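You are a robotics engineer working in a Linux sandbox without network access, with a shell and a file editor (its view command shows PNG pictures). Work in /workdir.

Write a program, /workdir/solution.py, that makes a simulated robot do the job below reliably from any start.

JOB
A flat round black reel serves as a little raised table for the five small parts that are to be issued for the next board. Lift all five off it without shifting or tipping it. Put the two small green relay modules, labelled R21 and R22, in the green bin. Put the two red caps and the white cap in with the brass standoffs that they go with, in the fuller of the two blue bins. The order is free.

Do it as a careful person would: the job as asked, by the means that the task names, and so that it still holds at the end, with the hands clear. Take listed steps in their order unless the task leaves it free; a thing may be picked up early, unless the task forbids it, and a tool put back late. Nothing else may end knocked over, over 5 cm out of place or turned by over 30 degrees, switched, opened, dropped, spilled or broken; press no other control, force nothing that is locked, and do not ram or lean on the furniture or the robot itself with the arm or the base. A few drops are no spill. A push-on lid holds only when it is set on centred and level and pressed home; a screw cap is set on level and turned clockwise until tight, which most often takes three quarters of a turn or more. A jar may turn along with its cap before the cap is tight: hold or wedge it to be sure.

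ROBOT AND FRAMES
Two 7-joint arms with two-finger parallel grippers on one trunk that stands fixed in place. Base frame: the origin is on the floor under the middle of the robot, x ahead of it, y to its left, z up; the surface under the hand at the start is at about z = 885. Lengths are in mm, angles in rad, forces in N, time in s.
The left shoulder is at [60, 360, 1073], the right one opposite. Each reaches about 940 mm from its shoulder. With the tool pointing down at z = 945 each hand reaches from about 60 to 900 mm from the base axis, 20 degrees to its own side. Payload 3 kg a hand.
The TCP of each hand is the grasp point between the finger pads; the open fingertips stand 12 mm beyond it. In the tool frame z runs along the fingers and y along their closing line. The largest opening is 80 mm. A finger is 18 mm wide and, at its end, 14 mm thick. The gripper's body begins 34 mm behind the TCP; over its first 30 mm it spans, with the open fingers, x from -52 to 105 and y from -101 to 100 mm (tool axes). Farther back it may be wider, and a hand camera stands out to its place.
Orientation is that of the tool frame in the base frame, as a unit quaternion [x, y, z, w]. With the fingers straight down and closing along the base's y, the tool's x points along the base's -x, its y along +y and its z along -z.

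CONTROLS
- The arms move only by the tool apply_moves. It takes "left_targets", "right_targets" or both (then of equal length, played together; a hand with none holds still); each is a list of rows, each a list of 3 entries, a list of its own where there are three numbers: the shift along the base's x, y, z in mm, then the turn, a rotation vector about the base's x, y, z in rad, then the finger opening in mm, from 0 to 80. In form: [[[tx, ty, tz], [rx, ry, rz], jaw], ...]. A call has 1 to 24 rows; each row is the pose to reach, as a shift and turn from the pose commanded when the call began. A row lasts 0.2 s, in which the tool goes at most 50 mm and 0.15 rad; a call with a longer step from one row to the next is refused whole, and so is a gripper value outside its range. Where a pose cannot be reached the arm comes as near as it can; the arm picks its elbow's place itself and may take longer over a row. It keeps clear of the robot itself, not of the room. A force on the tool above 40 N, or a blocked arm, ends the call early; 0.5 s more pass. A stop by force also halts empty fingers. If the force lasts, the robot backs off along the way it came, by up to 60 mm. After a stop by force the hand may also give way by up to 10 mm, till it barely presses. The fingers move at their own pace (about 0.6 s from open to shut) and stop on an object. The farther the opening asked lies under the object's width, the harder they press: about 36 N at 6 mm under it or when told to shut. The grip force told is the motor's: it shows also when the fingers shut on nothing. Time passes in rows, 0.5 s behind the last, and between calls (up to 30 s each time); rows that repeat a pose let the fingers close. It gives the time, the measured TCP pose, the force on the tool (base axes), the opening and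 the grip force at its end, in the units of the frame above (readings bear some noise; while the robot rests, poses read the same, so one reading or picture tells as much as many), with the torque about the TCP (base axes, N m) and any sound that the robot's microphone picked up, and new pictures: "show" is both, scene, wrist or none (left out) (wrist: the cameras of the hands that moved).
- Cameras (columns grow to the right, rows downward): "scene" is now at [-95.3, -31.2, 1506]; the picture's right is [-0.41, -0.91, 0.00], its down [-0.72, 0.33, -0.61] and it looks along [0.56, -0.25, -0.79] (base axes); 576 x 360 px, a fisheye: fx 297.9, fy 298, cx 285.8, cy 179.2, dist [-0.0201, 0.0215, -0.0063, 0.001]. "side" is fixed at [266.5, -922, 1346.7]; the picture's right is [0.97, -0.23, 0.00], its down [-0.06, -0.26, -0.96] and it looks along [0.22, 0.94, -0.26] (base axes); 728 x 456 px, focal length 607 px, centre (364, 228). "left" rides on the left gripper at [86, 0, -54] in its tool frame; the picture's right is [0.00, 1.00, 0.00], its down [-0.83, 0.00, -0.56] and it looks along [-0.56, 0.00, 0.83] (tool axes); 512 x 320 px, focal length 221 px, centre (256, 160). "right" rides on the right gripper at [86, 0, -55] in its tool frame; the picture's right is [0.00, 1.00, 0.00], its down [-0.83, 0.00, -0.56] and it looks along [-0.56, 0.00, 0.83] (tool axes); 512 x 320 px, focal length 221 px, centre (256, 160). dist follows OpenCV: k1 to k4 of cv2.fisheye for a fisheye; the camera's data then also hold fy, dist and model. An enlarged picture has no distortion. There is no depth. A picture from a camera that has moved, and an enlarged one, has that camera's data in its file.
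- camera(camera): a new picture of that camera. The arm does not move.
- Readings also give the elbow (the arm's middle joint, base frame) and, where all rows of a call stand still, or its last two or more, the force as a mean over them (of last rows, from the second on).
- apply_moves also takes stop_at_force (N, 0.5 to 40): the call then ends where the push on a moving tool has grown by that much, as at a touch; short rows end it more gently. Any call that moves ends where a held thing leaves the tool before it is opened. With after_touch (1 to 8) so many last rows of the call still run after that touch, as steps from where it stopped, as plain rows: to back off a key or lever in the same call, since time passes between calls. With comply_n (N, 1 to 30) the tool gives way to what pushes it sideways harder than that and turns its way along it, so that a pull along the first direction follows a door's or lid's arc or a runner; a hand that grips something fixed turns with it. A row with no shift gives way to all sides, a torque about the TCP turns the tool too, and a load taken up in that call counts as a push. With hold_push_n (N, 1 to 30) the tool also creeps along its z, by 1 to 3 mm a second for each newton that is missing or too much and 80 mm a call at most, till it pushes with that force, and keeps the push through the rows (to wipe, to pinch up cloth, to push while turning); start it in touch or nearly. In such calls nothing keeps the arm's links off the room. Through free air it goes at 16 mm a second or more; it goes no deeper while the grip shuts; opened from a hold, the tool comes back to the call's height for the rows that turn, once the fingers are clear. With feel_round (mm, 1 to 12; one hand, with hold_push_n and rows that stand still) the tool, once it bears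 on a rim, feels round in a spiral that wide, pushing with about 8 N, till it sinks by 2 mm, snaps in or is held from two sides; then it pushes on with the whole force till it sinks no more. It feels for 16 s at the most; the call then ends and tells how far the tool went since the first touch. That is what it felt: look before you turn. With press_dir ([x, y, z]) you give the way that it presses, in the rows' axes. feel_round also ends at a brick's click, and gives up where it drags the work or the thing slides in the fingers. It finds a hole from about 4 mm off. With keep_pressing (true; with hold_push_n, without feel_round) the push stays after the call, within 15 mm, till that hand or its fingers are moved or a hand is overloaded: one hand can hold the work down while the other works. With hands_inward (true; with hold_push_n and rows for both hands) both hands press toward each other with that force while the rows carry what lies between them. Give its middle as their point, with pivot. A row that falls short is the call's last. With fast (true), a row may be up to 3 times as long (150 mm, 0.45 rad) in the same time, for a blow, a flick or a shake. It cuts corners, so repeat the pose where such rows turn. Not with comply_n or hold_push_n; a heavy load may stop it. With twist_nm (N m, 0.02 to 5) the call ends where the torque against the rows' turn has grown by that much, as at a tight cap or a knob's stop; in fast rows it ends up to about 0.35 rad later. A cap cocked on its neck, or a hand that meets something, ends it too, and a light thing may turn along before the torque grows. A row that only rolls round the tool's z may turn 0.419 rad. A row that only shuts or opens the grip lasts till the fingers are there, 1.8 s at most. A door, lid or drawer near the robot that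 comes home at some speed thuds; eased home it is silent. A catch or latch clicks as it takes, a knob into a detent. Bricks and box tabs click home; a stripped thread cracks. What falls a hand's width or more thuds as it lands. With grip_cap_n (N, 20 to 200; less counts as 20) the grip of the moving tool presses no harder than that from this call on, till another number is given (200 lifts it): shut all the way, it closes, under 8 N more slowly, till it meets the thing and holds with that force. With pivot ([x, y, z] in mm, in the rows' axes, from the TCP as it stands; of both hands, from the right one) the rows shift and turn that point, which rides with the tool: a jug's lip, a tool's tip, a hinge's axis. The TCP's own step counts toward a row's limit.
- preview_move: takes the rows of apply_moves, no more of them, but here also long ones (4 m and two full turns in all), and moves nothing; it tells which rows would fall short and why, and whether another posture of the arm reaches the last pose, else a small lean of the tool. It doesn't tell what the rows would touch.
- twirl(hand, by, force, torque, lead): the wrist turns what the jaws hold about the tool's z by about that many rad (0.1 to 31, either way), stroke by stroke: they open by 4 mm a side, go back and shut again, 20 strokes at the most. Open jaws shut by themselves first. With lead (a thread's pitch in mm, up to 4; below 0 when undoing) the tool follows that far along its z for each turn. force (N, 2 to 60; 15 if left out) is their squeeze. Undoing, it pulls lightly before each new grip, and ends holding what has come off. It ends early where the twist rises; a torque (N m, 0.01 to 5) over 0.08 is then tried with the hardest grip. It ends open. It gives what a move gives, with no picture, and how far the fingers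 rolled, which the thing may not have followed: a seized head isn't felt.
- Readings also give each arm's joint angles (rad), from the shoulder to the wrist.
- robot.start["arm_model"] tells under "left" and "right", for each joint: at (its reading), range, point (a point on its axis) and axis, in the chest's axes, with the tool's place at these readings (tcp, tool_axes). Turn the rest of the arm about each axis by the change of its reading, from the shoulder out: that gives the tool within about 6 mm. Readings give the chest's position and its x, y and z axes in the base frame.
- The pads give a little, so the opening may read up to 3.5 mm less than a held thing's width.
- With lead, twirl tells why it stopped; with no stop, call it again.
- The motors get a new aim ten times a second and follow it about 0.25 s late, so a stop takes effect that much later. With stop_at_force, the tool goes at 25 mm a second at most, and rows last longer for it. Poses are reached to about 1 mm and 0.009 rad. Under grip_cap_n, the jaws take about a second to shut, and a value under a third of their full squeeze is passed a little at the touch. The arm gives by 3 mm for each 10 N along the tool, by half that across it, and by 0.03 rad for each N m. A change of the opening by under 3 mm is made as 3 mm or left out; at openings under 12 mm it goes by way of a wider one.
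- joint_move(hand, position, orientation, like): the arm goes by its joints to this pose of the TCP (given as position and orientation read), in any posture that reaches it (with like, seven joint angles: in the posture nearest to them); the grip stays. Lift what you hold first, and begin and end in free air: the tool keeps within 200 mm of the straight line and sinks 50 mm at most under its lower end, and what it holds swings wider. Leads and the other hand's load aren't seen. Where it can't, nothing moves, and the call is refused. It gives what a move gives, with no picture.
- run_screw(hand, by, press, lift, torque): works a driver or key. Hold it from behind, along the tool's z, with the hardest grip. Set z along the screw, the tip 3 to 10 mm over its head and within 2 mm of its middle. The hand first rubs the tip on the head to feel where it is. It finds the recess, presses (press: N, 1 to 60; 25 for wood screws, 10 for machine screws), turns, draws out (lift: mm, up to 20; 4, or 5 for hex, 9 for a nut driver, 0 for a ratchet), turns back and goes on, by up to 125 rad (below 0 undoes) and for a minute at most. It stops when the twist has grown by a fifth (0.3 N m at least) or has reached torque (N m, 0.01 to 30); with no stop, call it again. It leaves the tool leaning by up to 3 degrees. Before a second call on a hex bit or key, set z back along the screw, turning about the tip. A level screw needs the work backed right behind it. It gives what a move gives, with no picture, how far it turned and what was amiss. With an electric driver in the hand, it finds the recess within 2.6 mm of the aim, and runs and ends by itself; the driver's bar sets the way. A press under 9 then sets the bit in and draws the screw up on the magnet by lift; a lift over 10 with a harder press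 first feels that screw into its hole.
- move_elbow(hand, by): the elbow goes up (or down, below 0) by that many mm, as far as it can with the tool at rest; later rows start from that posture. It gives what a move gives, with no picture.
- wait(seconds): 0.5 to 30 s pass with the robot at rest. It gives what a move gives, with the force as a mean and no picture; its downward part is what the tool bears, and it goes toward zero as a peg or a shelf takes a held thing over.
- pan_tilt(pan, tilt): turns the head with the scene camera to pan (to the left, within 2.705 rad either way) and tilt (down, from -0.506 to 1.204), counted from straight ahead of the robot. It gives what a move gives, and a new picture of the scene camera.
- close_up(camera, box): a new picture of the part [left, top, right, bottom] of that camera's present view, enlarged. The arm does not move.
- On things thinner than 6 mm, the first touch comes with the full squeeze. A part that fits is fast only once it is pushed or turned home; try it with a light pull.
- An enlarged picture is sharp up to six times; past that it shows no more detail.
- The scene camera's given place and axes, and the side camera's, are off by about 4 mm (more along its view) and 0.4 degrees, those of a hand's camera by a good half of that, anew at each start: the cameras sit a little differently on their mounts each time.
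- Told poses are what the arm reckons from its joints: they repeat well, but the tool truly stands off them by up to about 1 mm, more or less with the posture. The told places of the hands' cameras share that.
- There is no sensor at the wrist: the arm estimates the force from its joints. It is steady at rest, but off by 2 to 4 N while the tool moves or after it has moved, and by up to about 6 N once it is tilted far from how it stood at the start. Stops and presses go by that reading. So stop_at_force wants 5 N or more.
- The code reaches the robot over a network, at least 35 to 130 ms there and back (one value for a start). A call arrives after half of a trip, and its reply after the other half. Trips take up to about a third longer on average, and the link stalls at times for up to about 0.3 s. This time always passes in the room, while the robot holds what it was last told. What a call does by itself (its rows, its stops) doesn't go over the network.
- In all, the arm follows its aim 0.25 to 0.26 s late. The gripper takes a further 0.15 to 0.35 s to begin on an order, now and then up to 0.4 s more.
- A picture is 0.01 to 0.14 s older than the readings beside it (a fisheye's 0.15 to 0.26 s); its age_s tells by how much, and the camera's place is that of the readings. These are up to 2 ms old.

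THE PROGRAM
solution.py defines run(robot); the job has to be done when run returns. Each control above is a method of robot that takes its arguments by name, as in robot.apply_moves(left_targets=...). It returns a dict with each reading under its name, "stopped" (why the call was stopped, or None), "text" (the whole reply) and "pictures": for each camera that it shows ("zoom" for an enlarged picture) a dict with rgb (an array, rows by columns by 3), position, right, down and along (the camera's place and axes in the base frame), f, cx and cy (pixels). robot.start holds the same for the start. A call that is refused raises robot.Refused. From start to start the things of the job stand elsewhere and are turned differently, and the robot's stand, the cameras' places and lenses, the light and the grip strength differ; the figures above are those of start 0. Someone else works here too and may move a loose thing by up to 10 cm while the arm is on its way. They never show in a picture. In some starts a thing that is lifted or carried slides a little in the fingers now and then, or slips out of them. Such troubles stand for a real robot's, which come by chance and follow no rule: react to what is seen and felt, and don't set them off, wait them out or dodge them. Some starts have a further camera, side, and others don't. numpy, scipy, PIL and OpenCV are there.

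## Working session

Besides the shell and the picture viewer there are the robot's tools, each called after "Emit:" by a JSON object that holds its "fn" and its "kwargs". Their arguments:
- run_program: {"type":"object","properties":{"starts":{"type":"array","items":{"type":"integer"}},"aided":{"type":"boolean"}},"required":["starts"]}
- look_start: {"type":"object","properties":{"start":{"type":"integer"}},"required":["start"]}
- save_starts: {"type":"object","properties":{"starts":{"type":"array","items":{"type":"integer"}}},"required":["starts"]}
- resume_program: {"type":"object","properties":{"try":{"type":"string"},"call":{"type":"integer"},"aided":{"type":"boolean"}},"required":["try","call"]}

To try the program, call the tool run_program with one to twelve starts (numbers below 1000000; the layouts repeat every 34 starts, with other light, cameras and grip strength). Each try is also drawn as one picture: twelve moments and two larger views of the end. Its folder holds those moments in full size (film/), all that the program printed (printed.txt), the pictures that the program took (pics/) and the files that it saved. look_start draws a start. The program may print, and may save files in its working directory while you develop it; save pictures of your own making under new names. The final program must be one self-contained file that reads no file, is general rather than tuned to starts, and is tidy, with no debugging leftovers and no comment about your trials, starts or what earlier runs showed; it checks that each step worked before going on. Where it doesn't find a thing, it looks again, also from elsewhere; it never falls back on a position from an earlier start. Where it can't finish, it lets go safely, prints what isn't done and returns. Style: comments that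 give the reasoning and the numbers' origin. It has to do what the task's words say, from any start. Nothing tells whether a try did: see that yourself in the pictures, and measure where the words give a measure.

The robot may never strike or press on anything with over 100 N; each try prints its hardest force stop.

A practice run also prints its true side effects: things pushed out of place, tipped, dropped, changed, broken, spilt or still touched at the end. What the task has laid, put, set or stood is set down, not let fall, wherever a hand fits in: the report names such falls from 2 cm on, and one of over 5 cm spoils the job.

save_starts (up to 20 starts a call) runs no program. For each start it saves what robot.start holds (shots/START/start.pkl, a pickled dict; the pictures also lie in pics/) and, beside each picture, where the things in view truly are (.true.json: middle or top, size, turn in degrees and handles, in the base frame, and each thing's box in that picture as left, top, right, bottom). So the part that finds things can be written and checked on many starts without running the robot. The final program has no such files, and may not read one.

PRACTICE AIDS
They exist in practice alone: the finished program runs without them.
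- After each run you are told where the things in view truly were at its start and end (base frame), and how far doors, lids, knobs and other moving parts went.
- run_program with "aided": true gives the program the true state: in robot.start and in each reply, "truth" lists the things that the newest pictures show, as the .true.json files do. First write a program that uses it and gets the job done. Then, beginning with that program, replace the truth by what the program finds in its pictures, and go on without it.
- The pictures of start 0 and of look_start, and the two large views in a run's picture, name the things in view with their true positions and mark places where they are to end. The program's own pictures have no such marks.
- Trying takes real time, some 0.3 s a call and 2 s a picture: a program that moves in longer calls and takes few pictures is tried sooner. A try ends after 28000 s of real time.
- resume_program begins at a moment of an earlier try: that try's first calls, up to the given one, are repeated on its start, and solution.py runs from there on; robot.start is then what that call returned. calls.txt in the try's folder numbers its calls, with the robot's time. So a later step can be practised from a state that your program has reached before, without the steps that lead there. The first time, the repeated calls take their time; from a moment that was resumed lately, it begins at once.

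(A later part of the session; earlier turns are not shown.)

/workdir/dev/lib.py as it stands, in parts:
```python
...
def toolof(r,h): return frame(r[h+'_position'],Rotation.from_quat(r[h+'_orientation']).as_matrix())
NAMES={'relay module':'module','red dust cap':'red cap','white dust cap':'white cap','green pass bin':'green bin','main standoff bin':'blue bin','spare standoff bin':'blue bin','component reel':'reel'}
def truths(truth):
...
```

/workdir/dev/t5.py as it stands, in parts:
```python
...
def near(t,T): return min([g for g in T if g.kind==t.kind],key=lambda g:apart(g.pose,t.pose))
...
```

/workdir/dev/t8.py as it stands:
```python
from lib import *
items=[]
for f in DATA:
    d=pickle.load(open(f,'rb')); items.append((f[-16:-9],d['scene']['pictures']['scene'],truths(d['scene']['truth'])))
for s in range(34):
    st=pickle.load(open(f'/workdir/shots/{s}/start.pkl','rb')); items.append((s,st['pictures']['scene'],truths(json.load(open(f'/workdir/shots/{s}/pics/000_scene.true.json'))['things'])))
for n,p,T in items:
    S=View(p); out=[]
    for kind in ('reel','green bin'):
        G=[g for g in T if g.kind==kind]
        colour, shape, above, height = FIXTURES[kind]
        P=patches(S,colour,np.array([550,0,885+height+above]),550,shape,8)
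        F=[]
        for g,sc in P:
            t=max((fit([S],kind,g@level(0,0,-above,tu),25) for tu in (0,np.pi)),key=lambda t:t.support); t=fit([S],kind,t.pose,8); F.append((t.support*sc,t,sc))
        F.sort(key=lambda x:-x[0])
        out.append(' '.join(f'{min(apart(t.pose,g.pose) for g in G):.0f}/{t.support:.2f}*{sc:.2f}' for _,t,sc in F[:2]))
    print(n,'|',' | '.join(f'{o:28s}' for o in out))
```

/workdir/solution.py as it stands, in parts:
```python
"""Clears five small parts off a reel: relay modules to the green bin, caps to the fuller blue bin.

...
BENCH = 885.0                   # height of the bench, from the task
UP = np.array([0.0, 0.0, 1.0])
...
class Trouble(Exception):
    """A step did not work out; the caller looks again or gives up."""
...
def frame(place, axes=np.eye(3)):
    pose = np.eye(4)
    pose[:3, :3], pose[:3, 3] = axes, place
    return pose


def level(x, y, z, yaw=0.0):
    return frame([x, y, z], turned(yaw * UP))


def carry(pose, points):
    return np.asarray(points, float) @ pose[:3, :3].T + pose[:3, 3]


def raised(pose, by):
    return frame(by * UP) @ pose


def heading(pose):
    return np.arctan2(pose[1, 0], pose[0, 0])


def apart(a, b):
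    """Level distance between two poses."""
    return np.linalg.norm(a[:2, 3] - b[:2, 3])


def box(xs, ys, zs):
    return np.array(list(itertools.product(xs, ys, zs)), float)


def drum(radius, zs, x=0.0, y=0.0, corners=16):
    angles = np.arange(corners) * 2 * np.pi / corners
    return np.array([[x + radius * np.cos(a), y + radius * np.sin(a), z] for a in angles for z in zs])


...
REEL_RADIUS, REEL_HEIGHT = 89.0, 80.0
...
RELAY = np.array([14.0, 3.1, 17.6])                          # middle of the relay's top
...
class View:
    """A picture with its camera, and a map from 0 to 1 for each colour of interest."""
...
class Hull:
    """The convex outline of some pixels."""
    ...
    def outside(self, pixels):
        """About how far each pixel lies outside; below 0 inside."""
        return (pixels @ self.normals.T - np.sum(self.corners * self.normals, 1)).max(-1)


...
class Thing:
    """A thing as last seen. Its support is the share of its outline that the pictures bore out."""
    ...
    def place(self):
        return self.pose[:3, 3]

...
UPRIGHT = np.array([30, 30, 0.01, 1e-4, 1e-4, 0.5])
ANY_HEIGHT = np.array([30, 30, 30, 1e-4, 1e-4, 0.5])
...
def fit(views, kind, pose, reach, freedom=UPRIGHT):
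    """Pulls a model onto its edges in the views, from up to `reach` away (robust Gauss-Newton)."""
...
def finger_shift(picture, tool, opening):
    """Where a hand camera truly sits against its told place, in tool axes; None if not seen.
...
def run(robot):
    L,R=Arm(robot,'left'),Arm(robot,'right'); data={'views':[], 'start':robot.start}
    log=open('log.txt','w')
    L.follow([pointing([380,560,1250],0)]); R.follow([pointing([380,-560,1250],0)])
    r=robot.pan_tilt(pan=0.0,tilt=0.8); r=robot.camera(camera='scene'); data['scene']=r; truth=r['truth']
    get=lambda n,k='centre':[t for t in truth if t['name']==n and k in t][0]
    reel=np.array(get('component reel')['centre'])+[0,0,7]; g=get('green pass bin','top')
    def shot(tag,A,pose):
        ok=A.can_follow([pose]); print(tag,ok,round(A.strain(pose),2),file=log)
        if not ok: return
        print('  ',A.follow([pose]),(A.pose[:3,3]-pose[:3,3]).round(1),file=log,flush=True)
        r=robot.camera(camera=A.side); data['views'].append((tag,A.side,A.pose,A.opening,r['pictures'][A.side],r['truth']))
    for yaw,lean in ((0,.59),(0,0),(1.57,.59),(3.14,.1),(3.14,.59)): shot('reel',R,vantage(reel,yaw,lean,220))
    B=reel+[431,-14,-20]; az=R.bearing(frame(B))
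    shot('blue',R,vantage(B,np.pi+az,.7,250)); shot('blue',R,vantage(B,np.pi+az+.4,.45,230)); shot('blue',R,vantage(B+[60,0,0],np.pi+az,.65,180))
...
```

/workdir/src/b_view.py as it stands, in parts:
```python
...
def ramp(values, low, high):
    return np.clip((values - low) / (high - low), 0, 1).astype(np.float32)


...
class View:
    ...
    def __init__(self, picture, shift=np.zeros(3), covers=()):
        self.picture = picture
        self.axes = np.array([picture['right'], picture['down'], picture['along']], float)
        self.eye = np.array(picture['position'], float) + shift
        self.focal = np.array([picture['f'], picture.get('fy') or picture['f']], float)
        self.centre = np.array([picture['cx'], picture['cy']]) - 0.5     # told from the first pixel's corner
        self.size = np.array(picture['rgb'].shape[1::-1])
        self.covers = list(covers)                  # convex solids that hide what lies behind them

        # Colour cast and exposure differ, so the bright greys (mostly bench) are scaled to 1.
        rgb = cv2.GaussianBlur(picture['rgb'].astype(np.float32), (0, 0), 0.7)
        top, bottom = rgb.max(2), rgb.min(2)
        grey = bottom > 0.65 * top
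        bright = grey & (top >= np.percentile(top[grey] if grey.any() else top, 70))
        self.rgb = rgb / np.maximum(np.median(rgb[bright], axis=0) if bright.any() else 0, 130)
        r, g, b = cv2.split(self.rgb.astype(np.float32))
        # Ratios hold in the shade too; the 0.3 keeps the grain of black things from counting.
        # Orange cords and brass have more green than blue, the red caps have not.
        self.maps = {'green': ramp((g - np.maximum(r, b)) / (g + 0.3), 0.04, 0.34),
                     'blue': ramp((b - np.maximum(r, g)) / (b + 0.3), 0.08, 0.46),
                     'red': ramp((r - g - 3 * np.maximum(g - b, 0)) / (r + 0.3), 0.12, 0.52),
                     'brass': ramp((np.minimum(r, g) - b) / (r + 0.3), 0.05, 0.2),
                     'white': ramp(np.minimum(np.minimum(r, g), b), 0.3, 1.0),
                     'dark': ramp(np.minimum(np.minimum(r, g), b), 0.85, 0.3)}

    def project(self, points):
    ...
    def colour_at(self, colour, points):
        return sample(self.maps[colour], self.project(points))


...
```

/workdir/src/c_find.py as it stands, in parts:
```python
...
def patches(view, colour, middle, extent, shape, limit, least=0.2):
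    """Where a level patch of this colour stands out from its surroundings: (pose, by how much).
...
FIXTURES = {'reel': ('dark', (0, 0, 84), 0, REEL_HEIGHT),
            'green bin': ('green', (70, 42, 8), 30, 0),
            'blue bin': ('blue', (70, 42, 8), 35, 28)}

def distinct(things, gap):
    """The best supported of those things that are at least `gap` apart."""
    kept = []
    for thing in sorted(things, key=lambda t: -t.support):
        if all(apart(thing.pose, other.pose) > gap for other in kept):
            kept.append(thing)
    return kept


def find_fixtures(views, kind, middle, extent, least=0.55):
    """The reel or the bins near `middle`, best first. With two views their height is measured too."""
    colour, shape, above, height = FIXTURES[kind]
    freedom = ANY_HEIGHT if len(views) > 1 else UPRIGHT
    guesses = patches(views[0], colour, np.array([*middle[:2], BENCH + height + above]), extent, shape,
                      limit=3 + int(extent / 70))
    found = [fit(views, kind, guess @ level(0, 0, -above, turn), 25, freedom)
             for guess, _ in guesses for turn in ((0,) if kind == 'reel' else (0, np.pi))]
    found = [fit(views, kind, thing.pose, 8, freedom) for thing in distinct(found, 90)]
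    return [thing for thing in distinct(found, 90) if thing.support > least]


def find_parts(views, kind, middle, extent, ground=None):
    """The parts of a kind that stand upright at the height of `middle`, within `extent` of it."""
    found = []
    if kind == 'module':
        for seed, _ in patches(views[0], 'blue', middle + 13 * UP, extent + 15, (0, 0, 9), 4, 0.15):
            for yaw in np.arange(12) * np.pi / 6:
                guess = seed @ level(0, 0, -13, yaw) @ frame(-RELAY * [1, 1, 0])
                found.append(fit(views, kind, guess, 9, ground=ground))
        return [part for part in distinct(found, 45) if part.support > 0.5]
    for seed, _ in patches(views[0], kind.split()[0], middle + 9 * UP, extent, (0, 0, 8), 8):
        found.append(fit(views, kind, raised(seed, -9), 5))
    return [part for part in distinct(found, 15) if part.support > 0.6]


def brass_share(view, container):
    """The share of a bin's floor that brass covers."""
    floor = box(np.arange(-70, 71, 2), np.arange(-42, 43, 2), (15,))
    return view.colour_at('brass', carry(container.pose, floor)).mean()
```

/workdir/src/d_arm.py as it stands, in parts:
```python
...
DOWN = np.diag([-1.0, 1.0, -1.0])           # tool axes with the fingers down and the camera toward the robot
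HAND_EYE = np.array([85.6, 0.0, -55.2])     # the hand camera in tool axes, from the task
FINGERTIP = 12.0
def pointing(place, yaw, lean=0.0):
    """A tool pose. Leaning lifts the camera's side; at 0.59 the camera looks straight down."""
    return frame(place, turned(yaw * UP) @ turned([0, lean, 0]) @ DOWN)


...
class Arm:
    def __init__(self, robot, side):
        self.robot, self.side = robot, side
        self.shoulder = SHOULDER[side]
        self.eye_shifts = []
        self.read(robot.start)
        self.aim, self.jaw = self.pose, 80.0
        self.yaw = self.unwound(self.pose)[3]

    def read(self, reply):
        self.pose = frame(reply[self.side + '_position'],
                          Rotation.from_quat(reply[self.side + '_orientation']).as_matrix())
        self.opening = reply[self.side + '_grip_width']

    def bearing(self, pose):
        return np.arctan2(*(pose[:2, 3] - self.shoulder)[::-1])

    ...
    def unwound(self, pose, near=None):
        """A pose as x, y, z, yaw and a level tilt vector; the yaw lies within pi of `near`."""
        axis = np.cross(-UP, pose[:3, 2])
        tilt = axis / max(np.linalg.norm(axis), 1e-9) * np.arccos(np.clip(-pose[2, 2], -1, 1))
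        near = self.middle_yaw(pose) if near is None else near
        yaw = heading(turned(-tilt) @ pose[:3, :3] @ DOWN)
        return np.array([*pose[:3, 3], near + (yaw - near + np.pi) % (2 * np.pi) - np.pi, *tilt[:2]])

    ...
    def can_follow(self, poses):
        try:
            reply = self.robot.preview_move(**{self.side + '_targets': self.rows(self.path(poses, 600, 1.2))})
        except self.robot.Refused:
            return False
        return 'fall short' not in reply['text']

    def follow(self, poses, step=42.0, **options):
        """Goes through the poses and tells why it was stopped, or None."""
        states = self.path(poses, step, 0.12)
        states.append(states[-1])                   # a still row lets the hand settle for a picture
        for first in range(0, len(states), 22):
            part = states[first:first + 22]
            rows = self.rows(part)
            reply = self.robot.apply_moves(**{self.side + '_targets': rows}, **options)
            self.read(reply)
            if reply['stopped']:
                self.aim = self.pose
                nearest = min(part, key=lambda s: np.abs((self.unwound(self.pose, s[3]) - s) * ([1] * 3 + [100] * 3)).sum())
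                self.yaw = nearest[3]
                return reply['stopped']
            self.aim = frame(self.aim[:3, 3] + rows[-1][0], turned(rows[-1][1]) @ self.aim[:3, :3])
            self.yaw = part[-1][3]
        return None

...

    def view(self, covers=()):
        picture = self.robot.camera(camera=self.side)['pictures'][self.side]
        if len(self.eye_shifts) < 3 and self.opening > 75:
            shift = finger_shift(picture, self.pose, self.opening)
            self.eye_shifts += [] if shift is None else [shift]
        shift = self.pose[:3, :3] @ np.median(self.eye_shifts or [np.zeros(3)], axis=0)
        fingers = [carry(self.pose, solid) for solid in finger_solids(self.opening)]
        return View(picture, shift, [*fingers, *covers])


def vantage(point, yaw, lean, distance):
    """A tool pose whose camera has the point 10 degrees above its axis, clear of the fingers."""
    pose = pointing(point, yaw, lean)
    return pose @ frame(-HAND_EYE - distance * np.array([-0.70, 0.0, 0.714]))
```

```bash
cd /workdir; python3 - <<'E'
p='src/b_view.py'; s=open(p).read()
s=s.replace("""                     'white': ramp(np.minimum(np.minimum(r, g), b), 0.3, 1.0),
                     'dark': ramp(np.minimum(np.minimum(r, g), b), 0.85, 0.3)}
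""","""                     'white': ramp(self.rgb.min(2), 0.3, 1.0)}
        # Green counts as half dark: it may be a module on the reel as well as the bin beside it.
        self.maps['dark'] = ramp(self.rgb.min(2), 0.85, 0.3) * (1 - 0.6 * self.maps['green'])
""")
open(p,'w').write(s)
E
cd dev; sed -i "s/for kind in ('reel','green bin'):/for kind in ('reel',):/; s/550,shape,8)/550,shape,14)/; s/F.append((t.support\*sc,t,sc))/F.append((t.support*sc,t,sc+len(F)))/" t8.py; python3 t8.py | paste - -
```

```text
start10 | 6/0.86*1.55 314/0.37*0.55   	start39 | 9/0.86*0.62 335/0.39*1.54   
start41 | 6/0.83*1.58 413/0.47*4.43   	start48 | 4/0.86*1.50 669/0.54*8.35   
start53 | 10/0.89*1.56 317/0.37*0.56  	start57 | 10/0.88*0.65 626/0.53*5.38  
0 | 5/0.87*0.54 591/0.59*6.36   	1 | 12/0.90*0.60 606/0.52*5.38  
2 | 4/0.80*1.51 318/0.37*0.57   	3 | 3/0.84*0.57 325/0.37*1.56   
4 | 2/0.91*0.62 608/0.58*6.36   	5 | 556/0.64*2.52 558/0.58*5.39 
6 | 8/0.89*0.57 325/0.39*1.53   	7 | 4/0.83*1.52 873/0.41*2.42   
8 | 0/0.89*0.63 324/0.43*1.55   	9 | 6/0.85*0.56 315/0.39*1.56   
10 | 6/0.87*1.53 600/0.61*3.42   	11 | 4/0.85*1.57 318/0.44*0.63   
12 | 8/0.89*0.62 305/0.40*1.51   	13 | 5/0.90*0.61 317/0.39*1.55   
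14 | 6/0.83*3.45 335/0.40*1.49   	15 | 7/0.81*0.52 322/0.53*1.52   
16 | 10/0.77*0.60 624/0.55*4.39  	17 | 9/0.86*0.59 609/0.67*4.38   
18 | 8/0.89*0.63 333/0.41*2.55   	19 | 6/0.80*2.52 337/0.39*0.57   
20 | 1/0.87*1.53 608/0.57*5.39   	21 | 3/0.88*1.51 449/0.47*2.45   
22 | 2/0.85*1.57 653/0.50*5.36   	23 | 3/0.85*0.62 643/0.50*5.42   
24 | 9/0.91*0.60 315/0.41*1.56   	25 | 3/0.83*1.50 319/0.41*0.56   
26 | 10/0.88*0.57 306/0.34*1.56  	27 | 5/0.93*0.62 322/0.35*1.54   
28 | 8/0.87*0.56 560/0.60*2.50   	29 | 4/0.90*0.58 322/0.37*1.54   
30 | 1/0.84*1.54 319/0.37*0.56   	31 | 7/0.86*1.55 615/0.66*5.39   
32 | 12/0.87*1.57 583/0.52*5.38  	33 | 7/0.85*0.59 593/0.52*2.52   
```

```bash
cd /workdir; python3 - <<'E'
p='src/c_find.py'; s=open(p).read()
a=s.index('def distinct'); b=s.index('def find_parts')
s=s[:a]+'''def distinct(things, gap):
    """The best supported of those things that are at least `gap` apart."""
    kept = []
    for thing in sorted(things, key=lambda t: -t.support):
        if all(apart(thing.pose, other.pose) > gap for other in kept):
            kept.append(thing)
    return kept


def find_fixtures(views, kind, middle, extent):
    """The reel or the bins near `middle`, likeliest first. With two views their height is measured."""
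    colour, shape, above, height = FIXTURES[kind]
    freedom = ANY_HEIGHT if len(views) > 1 else UPRIGHT
    middle = np.array([*middle[:2], BENCH + height + above])
    likeness = {}
    for guess, contrast in patches(views[0], colour, middle, extent, shape, 3 + int(extent / 60)):
        ways = [fit(views, kind, guess @ level(0, 0, -above, turn), 25, freedom) for turn in (0, np.pi)]
        thing = max((fit(views, kind, way.pose, 8, freedom) for way in ways), key=lambda t: t.support)
        if thing.support > 0.55:                    # green boards have a bin's size, but not its plain colour
            likeness[thing] = thing.support * contrast
    return sorted(distinct(likeness, 90), key=likeness.get, reverse=True)


'''+s[b:]
open(p,'w').write(s)
p='src/d_arm.py'; s=open(p).read()
s=s.replace('''        self.yaw = self.unwound(self.pose)[3]

''','''        self.yaw = self.unwound(self.pose)[3]
        if side in robot.start['pictures']:
            self.calibrate(robot.start['pictures'][side])

''')
a=s.index('    def view(self'); b=s.index('        shift = self.pose[:3, :3] @')
s=s[:a]+'''    def calibrate(self, picture):
        if len(self.eye_shifts) < 3 and self.opening > 75:
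            shift = finger_shift(picture, self.pose, self.opening)
            self.eye_shifts += [] if shift is None else [shift]

    def view(self, covers=()):
        picture = self.robot.camera(camera=self.side)['pictures'][self.side]
        self.calibrate(picture)
'''+s[b:]
s=s.replace('''def vantage(point, yaw, lean, distance):
    """A tool pose whose camera has the point 10 degrees above its axis, clear of the fingers."""
    pose = pointing(point, yaw, lean)
    return pose @ frame(-HAND_EYE - distance * np.array([-0.70, 0.0, 0.714]))
''','''def vantage(point, yaw, lean, distance, lowest):
    """A tool pose whose camera has the point 13 degrees above its axis, clear of the fingers."""
    pose = pointing(point, yaw, lean) @ frame(-HAND_EYE)
    away = pose[:3, :3] @ [0.735, 0.0, -0.678]
    return frame(away * max(distance, (lowest - pose[2, 3]) / away[2])) @ pose
''')
open(p,'w').write(s)
E
cat > src/e_plan.py <<'E'


# ---------------------------------------------------------------- clearances

ROOMY = 7.0                     # a clearance beyond this is no better; places are known to about 1.5
BIN_FLOOR, BIN_RIM = 3.0, 44.0
BIN_FRONT, BIN_BACK, BIN_SIDE = -77.0, 72.5, 46.5           # the inner faces of a bin's walls
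BIN_WALLS = [box((BIN_BACK, 83), (-53, 53), (BIN_RIM,)), box((-80, BIN_FRONT), (-49, 49), (32.5,)),
             *(box((-45, 83), (side * BIN_SIDE, side * 53), (BIN_RIM,)) for side in (-1, 1)),
             *(box((-80, -45), (side * BIN_SIDE, side * 49), (39.5,)) for side in (-1, 1))]
BOARD = box(np.linspace(-40, 40, 17), np.linspace(-26, 26, 11), (0,))
# The hand behind its fingers: the long body, the round wrist flange and the camera's bracket.
HAND = np.vstack([box((-19, -6, 6, 19), np.linspace(-101, 101, 26), (-34,)),
                  box((-32, 32), np.linspace(-101, 101, 26), (-43, -65, -90)),
                  box(np.linspace(-32, 32, 9), (-101, 101), (-43, -65, -90)),
                  drum(52, np.arange(-45, -130, -12), corners=48), drum(42, (-45,), corners=32),
                  box(np.linspace(33, 105, 10), np.linspace(-25, 25, 7), (-34, -64))])


def hand_points(opening):
    """Points on the hand's surface in tool axes, 4 to 8 mm apart."""
    fingers = [box(np.linspace(-9, 9, 5), side * (opening / 2 + np.linspace(crank, 14 + crank, 4)), (z,))
               for side in (-1, 1) for z in np.arange(FINGERTIP, -34, -3)
               for crank in [np.interp(-z, (6, 21), (0, 12))]]
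    return np.vstack([*fingers, HAND])


def columns(things):
    """What the hand must keep off, as (outline from above, top): it comes and goes vertically."""
    solids = []
    for thing in things:
        if thing.kind == 'reel':                    # 5 mm wider than it is, since a graze would tip it
            solids.append(carry(thing.pose, drum(REEL_RADIUS + 5, (0,), corners=32)))
        elif thing.kind.endswith('bin'):
            solids += [carry(thing.pose, wall) for wall in BIN_WALLS]
        else:
            solids += [solid for solid in thing.solids() if len(solid) > 4]     # all but the flat labels
    return [(Hull(solid[:, :2]), solid[:, 2].max()) for solid in solids]


def clearance(points, obstacles):
    """The least gap between points and columns. Heights are known better, so they count double."""
    room = ROOMY
    for hull, top in obstacles:
        low = points[points[:, 2] < top + ROOMY / 2]
        if len(low):
            room = min(room, np.maximum(hull.outside(low[:, :2]), 2 * (low[:, 2] - top)).min())
    return room


def is_inside(part, container):
    middle = carry(part.pose, [0, 0, 9])
    x, y, z = carry(np.linalg.inv(container.pose), middle)
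    return BIN_FRONT < x < BIN_BACK and abs(y) < BIN_SIDE and z < BIN_RIM + 3


class Grip:
    """A way to hold a part: the tool's pose in the part's frame, the width there, and its drawback."""

    def __init__(self, pose, width, cost):
        self.pose, self.width, self.cost = pose, width, cost
        self.wide, self.loose = width + 12, width + 6       # openings to come in and to let go


def grips(part):
    """The fingertips stay 3 mm over the board or the ground."""
    def height(lean):
        return 3 + FINGERTIP * np.cos(lean) + 9 * abs(np.sin(lean))

    if part.kind == 'module':
        # By the relay: the 1.6 mm board can't be pinched without touching the reel. Closing along
        # the board's length, the fingers move 2 mm aside to pass the terminal block.
        return [Grip(pointing([RELAY[0], RELAY[1] + 2 * (quarter % 2), 1.6 + height(lean)], quarter * np.pi / 2, lean),
                     (15.2, 18.9)[quarter % 2], 0.7 * (quarter % 2) + 6 * abs(lean))
                for quarter in range(4) for lean in (0, 0.25, -0.25)]
    ground = np.vstack(part.solids())[:, 2].min()
    middle = carry(part.pose, [0, 0, 7])
    return [Grip(np.linalg.inv(part.pose) @ pointing([*middle[:2], ground + 0.5 + height(lean)], yaw, lean),
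                 18.0, 6 * abs(lean))
            for yaw in np.arange(24) * np.pi / 12 for lean in (0,)]


def module_spots(container, grip, obstacles, leave_room):
    """Yields (merit, tool pose) for setting a module down in a bin.

    Two modules fit side by side across the bin. Where the hand has no room to go all the way down,
    it may let go a little higher; 28 mm is on top of the other module.
    """
    hand, hold = hand_points(grip.loose), grip.pose
    for quarter in range(4):
        length, sideways = ((40, (-10, 0, 10)), (26, (-3, 0, 3)))[quarter % 2]
        for x, y in itertools.product(np.arange(BIN_FRONT + length + 4, BIN_BACK - length - 3, 4), sideways):
            left = max(x - length - BIN_FRONT, BIN_BACK - x - length)
            for lift in (0, 6, 12, 28):
                spot = container.pose @ level(x, y, BIN_FLOOR + lift, quarter * np.pi / 2)
                room = clearance(carry(spot, BOARD), obstacles)
                if room > 3:
                    room = min(room, clearance(carry(spot @ hold, hand), obstacles))
                if room > 3:
                    yield room - 0.4 * lift - 0.3 * leave_room * max(0, 85 - left), spot @ hold
                    break


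def cap_spots(arm, container, grip, obstacles, view):
    """Yields (merit, tool pose) for setting a cap down in a bin, as deep as the hand can go.

    The bin is far, so the hand leans outward as little as will reach. The heap of standoffs, about
    25 mm high where it is dense, ends the way down early; best is a low stop with no drop left.
    """
    hand = np.vstack([hand_points(grip.loose), drum(9, (15.5, 0), corners=8)])
    under_cap, under_fingers = box((-6, 0, 6), (-6, 0, 6), (0,)), box((-8, 0, 8), np.linspace(-26, 26, 9), (0,))
    for x, y, swing in itertools.product(np.arange(-55, 56, 10), np.arange(-24, 25, 12), (-0.35, 0, 0.35)):
        spot = container.pose @ level(x, y, BIN_FLOOR + 16)
        yaw = arm.bearing(spot) + np.pi + swing
        for lean in np.arange(0, 0.8, 0.05):
            tool = pointing(spot[:3, 3], yaw, lean)
            if arm.strain(raised(tool, 55)) < 0.5:
                break
        else:
            continue
        lift = next((lift for lift in range(0, 31, 3)
                     if clearance(carry(raised(tool, lift), hand), obstacles) > 5), None)
        if lift is not None:
            flat = level(*spot[:3, 3], yaw)
            bed, heap = (np.minimum(40 * view.colour_at('brass', carry(flat, patch)).mean(), 25)
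                         for patch in (under_cap, under_fingers))
            stop = max(lift, bed, heap)
            yield ROOMY - 0.1 * stop - 0.15 * (stop - bed) - abs(swing), raised(tool, lift)
E
cat > src/f_job.py <<'E'


# ---------------------------------------------------------------- the job

WANTED = {'module': 2, 'red cap': 2, 'white cap': 1}        # modules first: that frees room round the caps
BIN_OF = {'module': 'green bin', 'red cap': 'blue bin', 'white cap': 'blue bin'}
CRUISE = BENCH + REEL_HEIGHT + 75       # a held module then passes 34 mm over the tallest part on the reel
TOUCH = 6                               # N; the force reading wanders by up to 4 N in motion
LOOK_FROM = {'module': 32, 'red cap': 32, 'white cap': 32}


class Job:
    def __init__(self, robot):
        self.robot = robot
        self.arms = [Arm(robot, 'right'), Arm(robot, 'left')]
        self.arm = self.arms[0]         # the arm at work; the other one stays parked
        self.held = None                # (part, grip) while something is in the fingers
        self.fixtures = {}              # reel, green bin, fuller blue bin and the other blue bins
        self.contents = {'green bin': [], 'blue bin': []}
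        self.bin_view = None
        self.strays = []

    # ------------------------------------------------------------ moving

    def move(self, poses, step=42.0, **options):
        """Moves the arm at work. Any stop but a touch that was asked for is trouble."""
        stopped = self.arm.follow(poses, step, **options)
        if self.held and self.arm.opening < 5:
            kind, self.held = self.held[0].kind, None
            self.strays.append((kind, self.arm.pose[:3, 3].copy()))
            raise Trouble(f'the {kind} slipped out of the fingers')
        if stopped and 'stop_at_force' not in options:
            raise Trouble(f'the arm was stopped: {stopped}')
        if not stopped and np.linalg.norm(self.arm.pose[:3, 3] - poses[-1][:3, 3]) > 6:
            raise Trouble('the arm fell short of its aim')
        return bool(stopped)

    def aloft(self, pose):
        """The pose at cruising height: straight above, or back along the fingers where that is too far."""
        rise = max(0.0, CRUISE - pose[2, 3])
        if self.arm.strain(raised(pose, rise)) < 0.5:
            return raised(pose, rise)
        return pose @ frame([0, 0, rise / pose[2, 2]])

    def route(self, pose):
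        return [self.aloft(self.arm.pose), self.aloft(pose), pose]

    def park(self):
        x, y = self.arm.shoulder
        self.arm.jaw = 80.0
        self.move(self.route(pointing([x + 280, 1.8 * y, 1250], 0)))

    def use(self, arm):
        if arm is not self.arm:
            self.park()
            self.arm = arm

    # ------------------------------------------------------------ looking

    def view(self, *hiding):
        """A picture from the hand at work. What it holds, and the things given, hide what is behind them."""
        covers = [solid for thing in hiding for solid in thing.solids()]
        if self.held:
            part, grip = self.held
            covers += Thing(part.kind, self.arm.pose @ np.linalg.inv(grip.pose)).solids()
        return self.arm.view(covers)

    def look(self, point, leans=(0.6,), distance=230, hiding=(), turn=0.0):
        """Views of a point from above, one for each lean, with as little turning as will reach."""
        options = []
        for arm, way in itertools.product([self.arm] if self.held else self.arms, np.arange(12) * np.pi / 6):
            poses = [vantage(point, arm.yaw + turn + way, lean, distance, CRUISE) for lean in leans]
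            strain = max(map(arm.strain, poses))
            turning = abs(abs(arm.unwound(poses[0])[3] - arm.yaw) - turn)
            if strain < 1.2:
                options.append((5 * strain + turning + 4 * (arm is not self.arm), arm, poses))
        for _, arm, poses in sorted(options, key=lambda option: option[0])[:6]:
            self.use(arm)
            if arm.can_follow(self.route(poses[0]) + poses[1:]):
                if not self.held:
                    arm.jaw = 80.0
                views = []
                for pose in poses:
                    self.move(self.route(pose))
                    views.append(self.view(*hiding))
                return views
        return []

    def head_views(self):
        """Wide views from the head: ahead first, then to either side."""
        for pan, tilt in ((0.0, 0.8), (0.45, 0.9), (-0.45, 0.9)):
            self.robot.pan_tilt(pan=pan, tilt=tilt)
            yield View(self.robot.camera(camera='scene')['pictures']['scene'])

    def inspect(self, kind, near, turn=0.0):
        """Finds the reel or a bin near a place with the hand camera, and notes it; tells if it did."""
        height = BENCH + sum(FIXTURES[kind][2:])
        leans = (0.1,) if self.held else {'reel': (0.6, 0.0), 'green bin': (0.6,), 'blue bin': (0.7, 0.35)}[kind]
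        reel = [self.fixtures['reel']] if kind == 'green bin' else []
        views = self.look(np.array([*near[:2], height]), leans, 230 if kind == 'reel' else 270, reel, turn)
        found = views and find_fixtures(views, kind, near, 160)
        if kind == 'blue bin' and found:
            if len(found) < 2:                      # the fuller one can only be told by seeing both
                return False
            found.sort(key=lambda container: -brass_share(views[0], container))
            self.fixtures['spare bin'], self.bin_view = found[1], views[0]
        if found:
            self.fixtures[kind] = found[0]
        return bool(found)

    def locate(self, kind, views):
        """Takes hints from wide views until the hand camera bears one out, from one side or another."""
        for view in views:
            hints = find_fixtures([view], kind, [550, 0], 550)[:2]
            if kind == 'blue bin' and len(hints) == 2 and apart(hints[0].pose, hints[1].pose) < 200:
                hints = [Thing(kind, frame((hints[0].place + hints[1].place) / 2))]
            for hint, turn in itertools.product(hints, (0.0, 1.0)):
                if self.inspect(kind, hint.place, turn):
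                    return
            if not self.held:
                self.park()
        raise Trouble(f'the {kind} was not found')

    def relocate(self, kind):
        """A thing that is not where it was has been moved by 10 cm at most."""
        known = [self.fixtures[name].place for name in (kind, 'spare bin')[:1 + (kind == 'blue bin')]]
        if not any(self.inspect(kind, np.mean(known, 0), turn) for turn in (0.0, 1.0)):
            self.locate(kind, self.head_views())

    def overview(self, kind, turn=0.0):
        """A view of the reel or a bin from above, whose pose is brought up to date."""
        for _ in range(2):
            thing = self.fixtures[kind]
            reel = [self.fixtures['reel']] if kind == 'green bin' else []
            for view in self.look(thing.place + FIXTURES[kind][2] * UP, (0.65,), 210, reel, turn):
                seen = fit([view], kind, thing.pose, 10)
                if seen.support > 0.45:
                    self.fixtures[kind] = seen
                    return view
            self.relocate(kind)
        raise Trouble(f'the {kind} can no longer be made out')

    def parts_on_reel(self, turn=0.0):
        view = self.overview('reel', turn)
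        reel = self.fixtures['reel']
        return [part for kind in WANTED for part in find_parts([view], kind, reel.place, REEL_RADIUS)
                if apart(part.pose, reel.pose) < REEL_RADIUS]

    def count_contents(self, name, turn=0.0):
        """Looks into a bin and notes which parts lie in it."""
        view = self.overview(name, turn)
        container = self.fixtures[name]
        floor = container.place + (BIN_FLOOR if name == 'green bin' else 15) * UP
        self.contents[name] = [part for kind in WANTED if BIN_OF[kind] == name
                               for part in find_parts([view], kind, floor, 80, name.split()[0])
                               if is_inside(part, container)]
        if name == 'blue bin':
            self.bin_view = view

    def missing(self):
        """The kinds of which a bin still lacks a part."""
        return [kind for kind, count in WANTED.items()
                if sum(part.kind == kind for part in self.contents[BIN_OF[kind]]) < count]

    # ------------------------------------------------------------ planning

    def obstacles(self, others=()):
        return columns([*self.fixtures.values(), *itertools.chain(*self.contents.values()), *others])

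    def spots(self, arms, kind, grip):
        """For each arm that can set such a part down: (merit, arm, tool pose)."""
        container, obstacles = self.fixtures[BIN_OF[kind]], self.obstacles()
        if kind == 'module':
            spots = list(module_spots(container, grip, obstacles, not self.contents['green bin']))
        for arm in arms:
            if kind != 'module':
                spots = cap_spots(arm, container, grip, obstacles, self.bin_view)
            rated = [(merit - 4 * strain, arm, tool) for merit, tool in spots
                     for strain in [max(arm.strain(tool), arm.strain(raised(tool, 55)))] if strain < 1.2]
            if rated:
                yield max(rated, key=lambda spot: spot[0])

    def plan(self, part, others):
        """The grip that leaves most room at both ends of the way; its arm is put to work."""
        obstacles, options, spots = self.obstacles(others), [], None
        for grip in grips(part):
            tool = part.pose @ grip.pose
            room = clearance(carry(tool, hand_points(grip.wide)), obstacles)
            if room < 2:
                continue
            if spots is None or part.kind == 'module':      # a cap is round, so its grip doesn't matter there
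                spots = list(self.spots(self.arms, part.kind, grip))
            for merit, arm, goal in spots:
                strain = max(arm.strain(tool), arm.strain(raised(tool, 60)))
                turning = abs(arm.unwound(goal)[3] - arm.unwound(tool)[3])
                if strain < 1.2:
                    options.append((merit + room - grip.cost - 4 * strain - 0.3 * turning
                                    - 1.5 * (arm is not self.arm), arm, grip, goal))
        for _, arm, grip, goal in sorted(options, key=lambda option: -option[0])[:8]:
            self.use(arm)
            tool, above = part.pose @ grip.pose, raised(goal, 55)
            if arm.can_follow([*self.route(tool), self.aloft(tool), self.aloft(above), above, goal]):
                return grip
        return None

    # ------------------------------------------------------------ handling

    def pick(self, part, grip):
        """Comes in along the fingers with a look on the way and one at the end, grips and lifts."""
        arm = self.arm
        arm.jaw = grip.wide
        for back, least in ((32, 0.5), (0, 0.35)):
            tool = part.pose @ grip.pose @ frame([0, 0, -back])
            if back:
                self.move(self.route(tool))
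            elif self.move([tool], 4, stop_at_force=TOUCH):
                raise Trouble(f'the fingers touched something beside the {part.kind}')
            seen = fit([self.view()], part.kind, part.pose, 6)
            if seen.support < least or apart(seen.pose, part.pose) > 6:
                raise Trouble(f'the {part.kind} is not where it was')
            if back and part.kind == 'module':
                part = seen
            elif back:                              # a cap's turn means nothing, and the grip keeps its own
                part = Thing(part.kind, frame(seen.place, part.pose[:3, :3]))
        if not -4.5 < arm.grip(0) - grip.width < 3:           # the pads give by up to 3.5 mm
            arm.grip(grip.wide)
            raise Trouble(f'the fingers did not shut on the {part.kind}')
        self.held = part, grip
        self.move([raised(tool, 20)], 8)

    def set_down(self):
        """Takes a last look from just over the bin, goes down to a touch and lets go."""
        arm, (part, grip) = self.arm, self.held
        name = BIN_OF[part.kind]
        for _ in range(4):
            container = self.fixtures[name]
            for _, _, goal in self.spots([arm], part.kind, grip):
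                break
            else:
                break
            self.move(self.route(raised(goal, 55)), 32)
            seen = fit([self.view(self.fixtures['reel'])], name, container.pose, 8)
            if seen.support < 0.45 or apart(seen.pose, container.pose) > 6:
                self.relocate(name)
                continue
            goal = seen.pose @ np.linalg.inv(container.pose) @ goal
            self.move([raised(goal, 50)])
            self.move([goal], 4, stop_at_force=TOUCH)
            # A part that has slid or tilted in the fingers touches early; a rim stops it higher still.
            if arm.pose[2, 3] - container.place[2] < BIN_RIM + (-6 if part.kind == 'module' else 6):
                self.let_go()
                return
            self.move([raised(goal, 55)], 20)
            self.relocate(name)
        raise Trouble(f'no way was found to set the {part.kind} down in the {name}')

    def let_go(self):
        grip, self.held = self.held[1], None
        self.arm.grip(grip.loose)
        self.move([raised(self.arm.pose, 15)], 8)
        self.move([raised(self.arm.pose, 40)], 20)

    def back_off(self):
        """After trouble: what is still held goes back to where it lay, and the hand rises clear."""
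        if self.held:
            part, grip = self.held
            tool = part.pose @ grip.pose
            self.move(self.route(raised(tool, 20)), 32)
            self.move([tool], 2, stop_at_force=TOUCH)
            self.let_go()
        if self.arm.pose[2, 3] < CRUISE - 45:
            self.move([raised(self.arm.pose, 45)], 20)

    def transfer(self, parts, loose):
        """Takes the first of these parts that can be gripped to its bin."""
        for part in parts:
            grip = self.plan(part, [other for other in loose if other is not part])
            if grip:
                self.pick(part, grip)
                self.set_down()
                self.count_contents(BIN_OF[part.kind])
                return
        raise Trouble('no part can be gripped as they lie')

    def work(self):
        for self.arm in reversed(self.arms):
            self.park()
        first = [next(self.head_views())]
        for kind in FIXTURES:
            self.locate(kind, itertools.chain(first, self.head_views()))
        for _ in range(12):
            missing = self.missing()
            if not missing:
                break
            try:
                loose = self.parts_on_reel()
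                parts = [part for part in loose if part.kind in missing]
                if not parts:
                    break
                self.transfer(parts, loose)
            except Trouble as trouble:
                print(f'Trying again: {trouble}.')
                self.back_off()


def run(robot):
    job = Job(robot)
    try:
        job.work()
    except Trouble as trouble:
        print(f'Giving up: {trouble}.')
    job.back_off()
    job.park()
    print('Not done:', job.missing())
E
cat > src/z_dbg.py <<'E'


# ======== development shim (not part of the final program) ========
import pickle as _pk, time as _tm, sys as _sys
_NAMES={'relay module':'mod','red dust cap':'red','white dust cap':'wht','green pass bin':'gbin','main standoff bin':'bbin','spare standoff bin':'sbin','component reel':'reel','flux cleaner pot':'pot'}
class _Spy:
    def __init__(s,robot):
        s._r=robot; s.start=robot.start; s.Refused=robot.Refused; s._n=0; s._seen={}; s.truth=robot.start.get('truth',[])
        s._f=open('replies.pkl','wb'); _pk.dump(('start',{},dict(robot.start)),s._f)
    def __getattr__(s,name):
        def call(**kw):
            s._n+=1
            try: r=getattr(s._r,name)(**kw)
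            except s.Refused as e:
                _say('REFUSED',name,str(e)[:200]); _pk.dump((name,kw,None),s._f); raise
            _pk.dump((name,kw,dict(r)),s._f); s._f.flush()
            s.truth=r.get('truth',s.truth)
            cur={(_NAMES[t['name']],*map(int,t['centre']),int(t['yaw']),int(t['tilt'])) for t in s.truth if t['name'] in _NAMES and 'centre' in t}
            new=sorted(c for c in cur if c not in s._seen); s._seen.update({c:1 for c in cur})
            if name=='apply_moves':
                h='left' if 'left_targets' in kw else 'right'
                _say(f"#{s._n} {r['clock']:.0f}s {h[0]} {np.round(r[h+'_position']).astype(int).tolist()} w={r[h+'_grip_width']}",(r['stopped'] or '')[:110],*new)
            elif name=='preview_move':
                if 'fall short' in r['text']: _say(f'#{s._n} preview',r['text'][:260].replace('\n',' '))
            else: _say(f'#{s._n}',name,*new)
            return r
        return call
_LOG=None
def _say(*a):
    print(*a,file=_LOG,flush=True)
def _fmt(x):
    if isinstance(x,Thing): return f'<{x.kind} {np.round(x.place,1).tolist()} y{np.degrees(heading(x.pose)):.0f} t{np.degrees(np.arccos(np.clip(x.pose[2,2],-1,1))):.0f} s{x.support:.2f}>'
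    if isinstance(x,Grip): return f'<grip w{x.width} {np.round(x.pose[:3,3],1).tolist()} c{x.cost:.1f} y{np.degrees(heading(x.pose@frame([0,0,0],DOWN))):.0f}>'
    if isinstance(x,(list,tuple)): return '['+' '.join(map(_fmt,x))+']'
    if isinstance(x,np.ndarray): return str(np.round(x[:3,3] if x.shape==(4,4) else x).tolist())
    if isinstance(x,(View,Arm,Job)): return getattr(x,'side','.')
    return f'{x:.2f}' if isinstance(x,float) else str(x)
def _trace(owner,name,only=None):
    f=owner[name] if isinstance(owner,dict) else getattr(owner,name)
    def g(*a,**k):
        caller=_sys._getframe(1).f_code.co_name; t=_tm.time()
        r=f(*a,**k)
        if name=='spots': r=list(r)
        if only is None or caller in only: _say('   ',name,_fmt([x for x in a if isinstance(x,str)]),'->',_fmt(r),f'({_tm.time()-t:.1f}s)' if _tm.time()-t>3 and name=='plan' else '')
        return r
    if isinstance(owner,dict): owner[name]=g
    else: setattr(owner,name,g)
_trace(globals(),'fit',('pick','set_down','overview'))
for _n in ('find_fixtures','find_parts','find_loose'):
    if _n in globals(): _trace(globals(),_n)
_trace(Job,'plan'); _trace(Job,'spots',('set_down',))
_run=run; _print=print
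def print(*a,**k):
    if 'file' not in k: _print('!!!',*a,file=_LOG,flush=True)
    _print(*a,**k)
def run(robot):
    global _LOG
    _LOG=open('log.txt','w'); _run(_Spy(robot))
E
cat > build.sh <<'E'
#!/bin/bash
cd /workdir; cat src/[a-y]_*.py > solution.py; [ "$1" = dbg ] && cat src/z_dbg.py >> solution.py; python3 -m py_compile solution.py; wc -l solution.py
E
chmod +x build.sh; ./build.sh dbg
```

```text
1019 solution.py
```

Emit:
{"fn": "run_program", "kwargs": {"starts": [0], "aided": true}}

```text
start 0: the program ran to its end; ended at 253 s after 133 calls; force stops 0; side effects: none; picture: runs/013_start0/film.png
truly, at the start (base frame, mm): relay module middle [405.0, -53.0, 977.0], turned -90.0 degrees; green pass bin top [326.0, 60.0, 888.0], turned -95.0 degrees; relay module middle [405.0, -147.0, 977.0], turned -90.0 degrees; red dust cap middle [325.0, -40.0, 974.0], turned -90.0 degrees; white dust cap middle [300.0, -100.0, 974.0], turned -90.0 degrees; red dust cap middle [325.0, -160.0, 974.0], turned -90.0 degrees; component reel middle [370.0, -100.0, 958.0], turned -90.0 degrees; freshly soldered board middle [590.0, 200.0, 890.0], turned -90.0 degrees; amber standoff driver middle [573.0, -270.0, 913.0], turned -180.0 degrees; steel screw middle [589.0, -9.0, 891.0], turned -53.0 degrees; driver spindle middle [555.0, -155.0, 916.0], slid to -0.0 (shut 0.0, open 8.0); steel screw middle [610.0, -9.0, 891.0], turned -29.0 degrees; green pass bin middle [326.0, 59.0, 907.0], turned -95.0 degrees; hexagon socket middle [555.0, -131.0, 916.0], turned to 0.0 degrees (shut 0.0, open 360.0); grey screw dish middle [612.0, -30.0, 892.0], turned -90.0 degrees; steel screw middle [588.0, -45.0, 891.0], turned -41.0 degrees
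truly, at the end (base frame, mm): relay module middle [323.0, 41.0, 901.0], turned -96.0 degrees; green pass bin top [326.0, 60.0, 888.0], turned -95.0 degrees; relay module middle [328.0, 105.0, 900.0], turned 175.0 degrees; red dust cap middle [834.0, -138.0, 941.0], turned -70.0 degrees; main standoff bin top [861.0, -114.0, 916.0], turned -90.0 degrees; white dust cap middle [857.0, -69.0, 933.0], turned -94.0 degrees; red dust cap middle [868.0, -51.0, 925.0], turned 11.0 degrees; component reel middle [370.0, -100.0, 958.0], turned -90.0 degrees; route card middle [520.0, 650.0, 886.0], turned -90.0 degrees; orange driver cord middle [557.0, -739.0, 892.0]
truly, parts that move: driver spindle slides from 0 (shut) to 8 (open) mm: -0 at the start, -0 to -0 on the way, -0 at the end; hexagon socket turns from 0 (shut) to 360 (open) degrees: 0 at the start, 0 to 0 on the way, 0 at the end; front left spare board standoff turns from 0 (shut) to 1440 (open) degrees: 0 at the start, 0 to 0 on the way, 0 at the end; second row left spare board standoff turns from 0 (shut) to 1440 (open) degrees: 1440 at the start, 1440 to 1440 on the way, 1440 at the end; left edge near spare board standoff turns from 0 (shut) to 1440 (open) degrees: 1440 at the start, 1440 to 1440 on the way, 1440 at the end; front right spare board standoff turns from 0 (shut) to 1440 (open) degrees: 0 at the start, 0 to 0 on the way, 0 at the end; feed rate dial turns from -45 (shut) to 45 (open) degrees: -45 at the start, -45 to -45 on the way, -45 at the end; conveyor main switch turns from -45 (shut) to 45 (open) degrees: 45 at the start, 45 to 45 on the way, 45 at the end
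Not done: []
```

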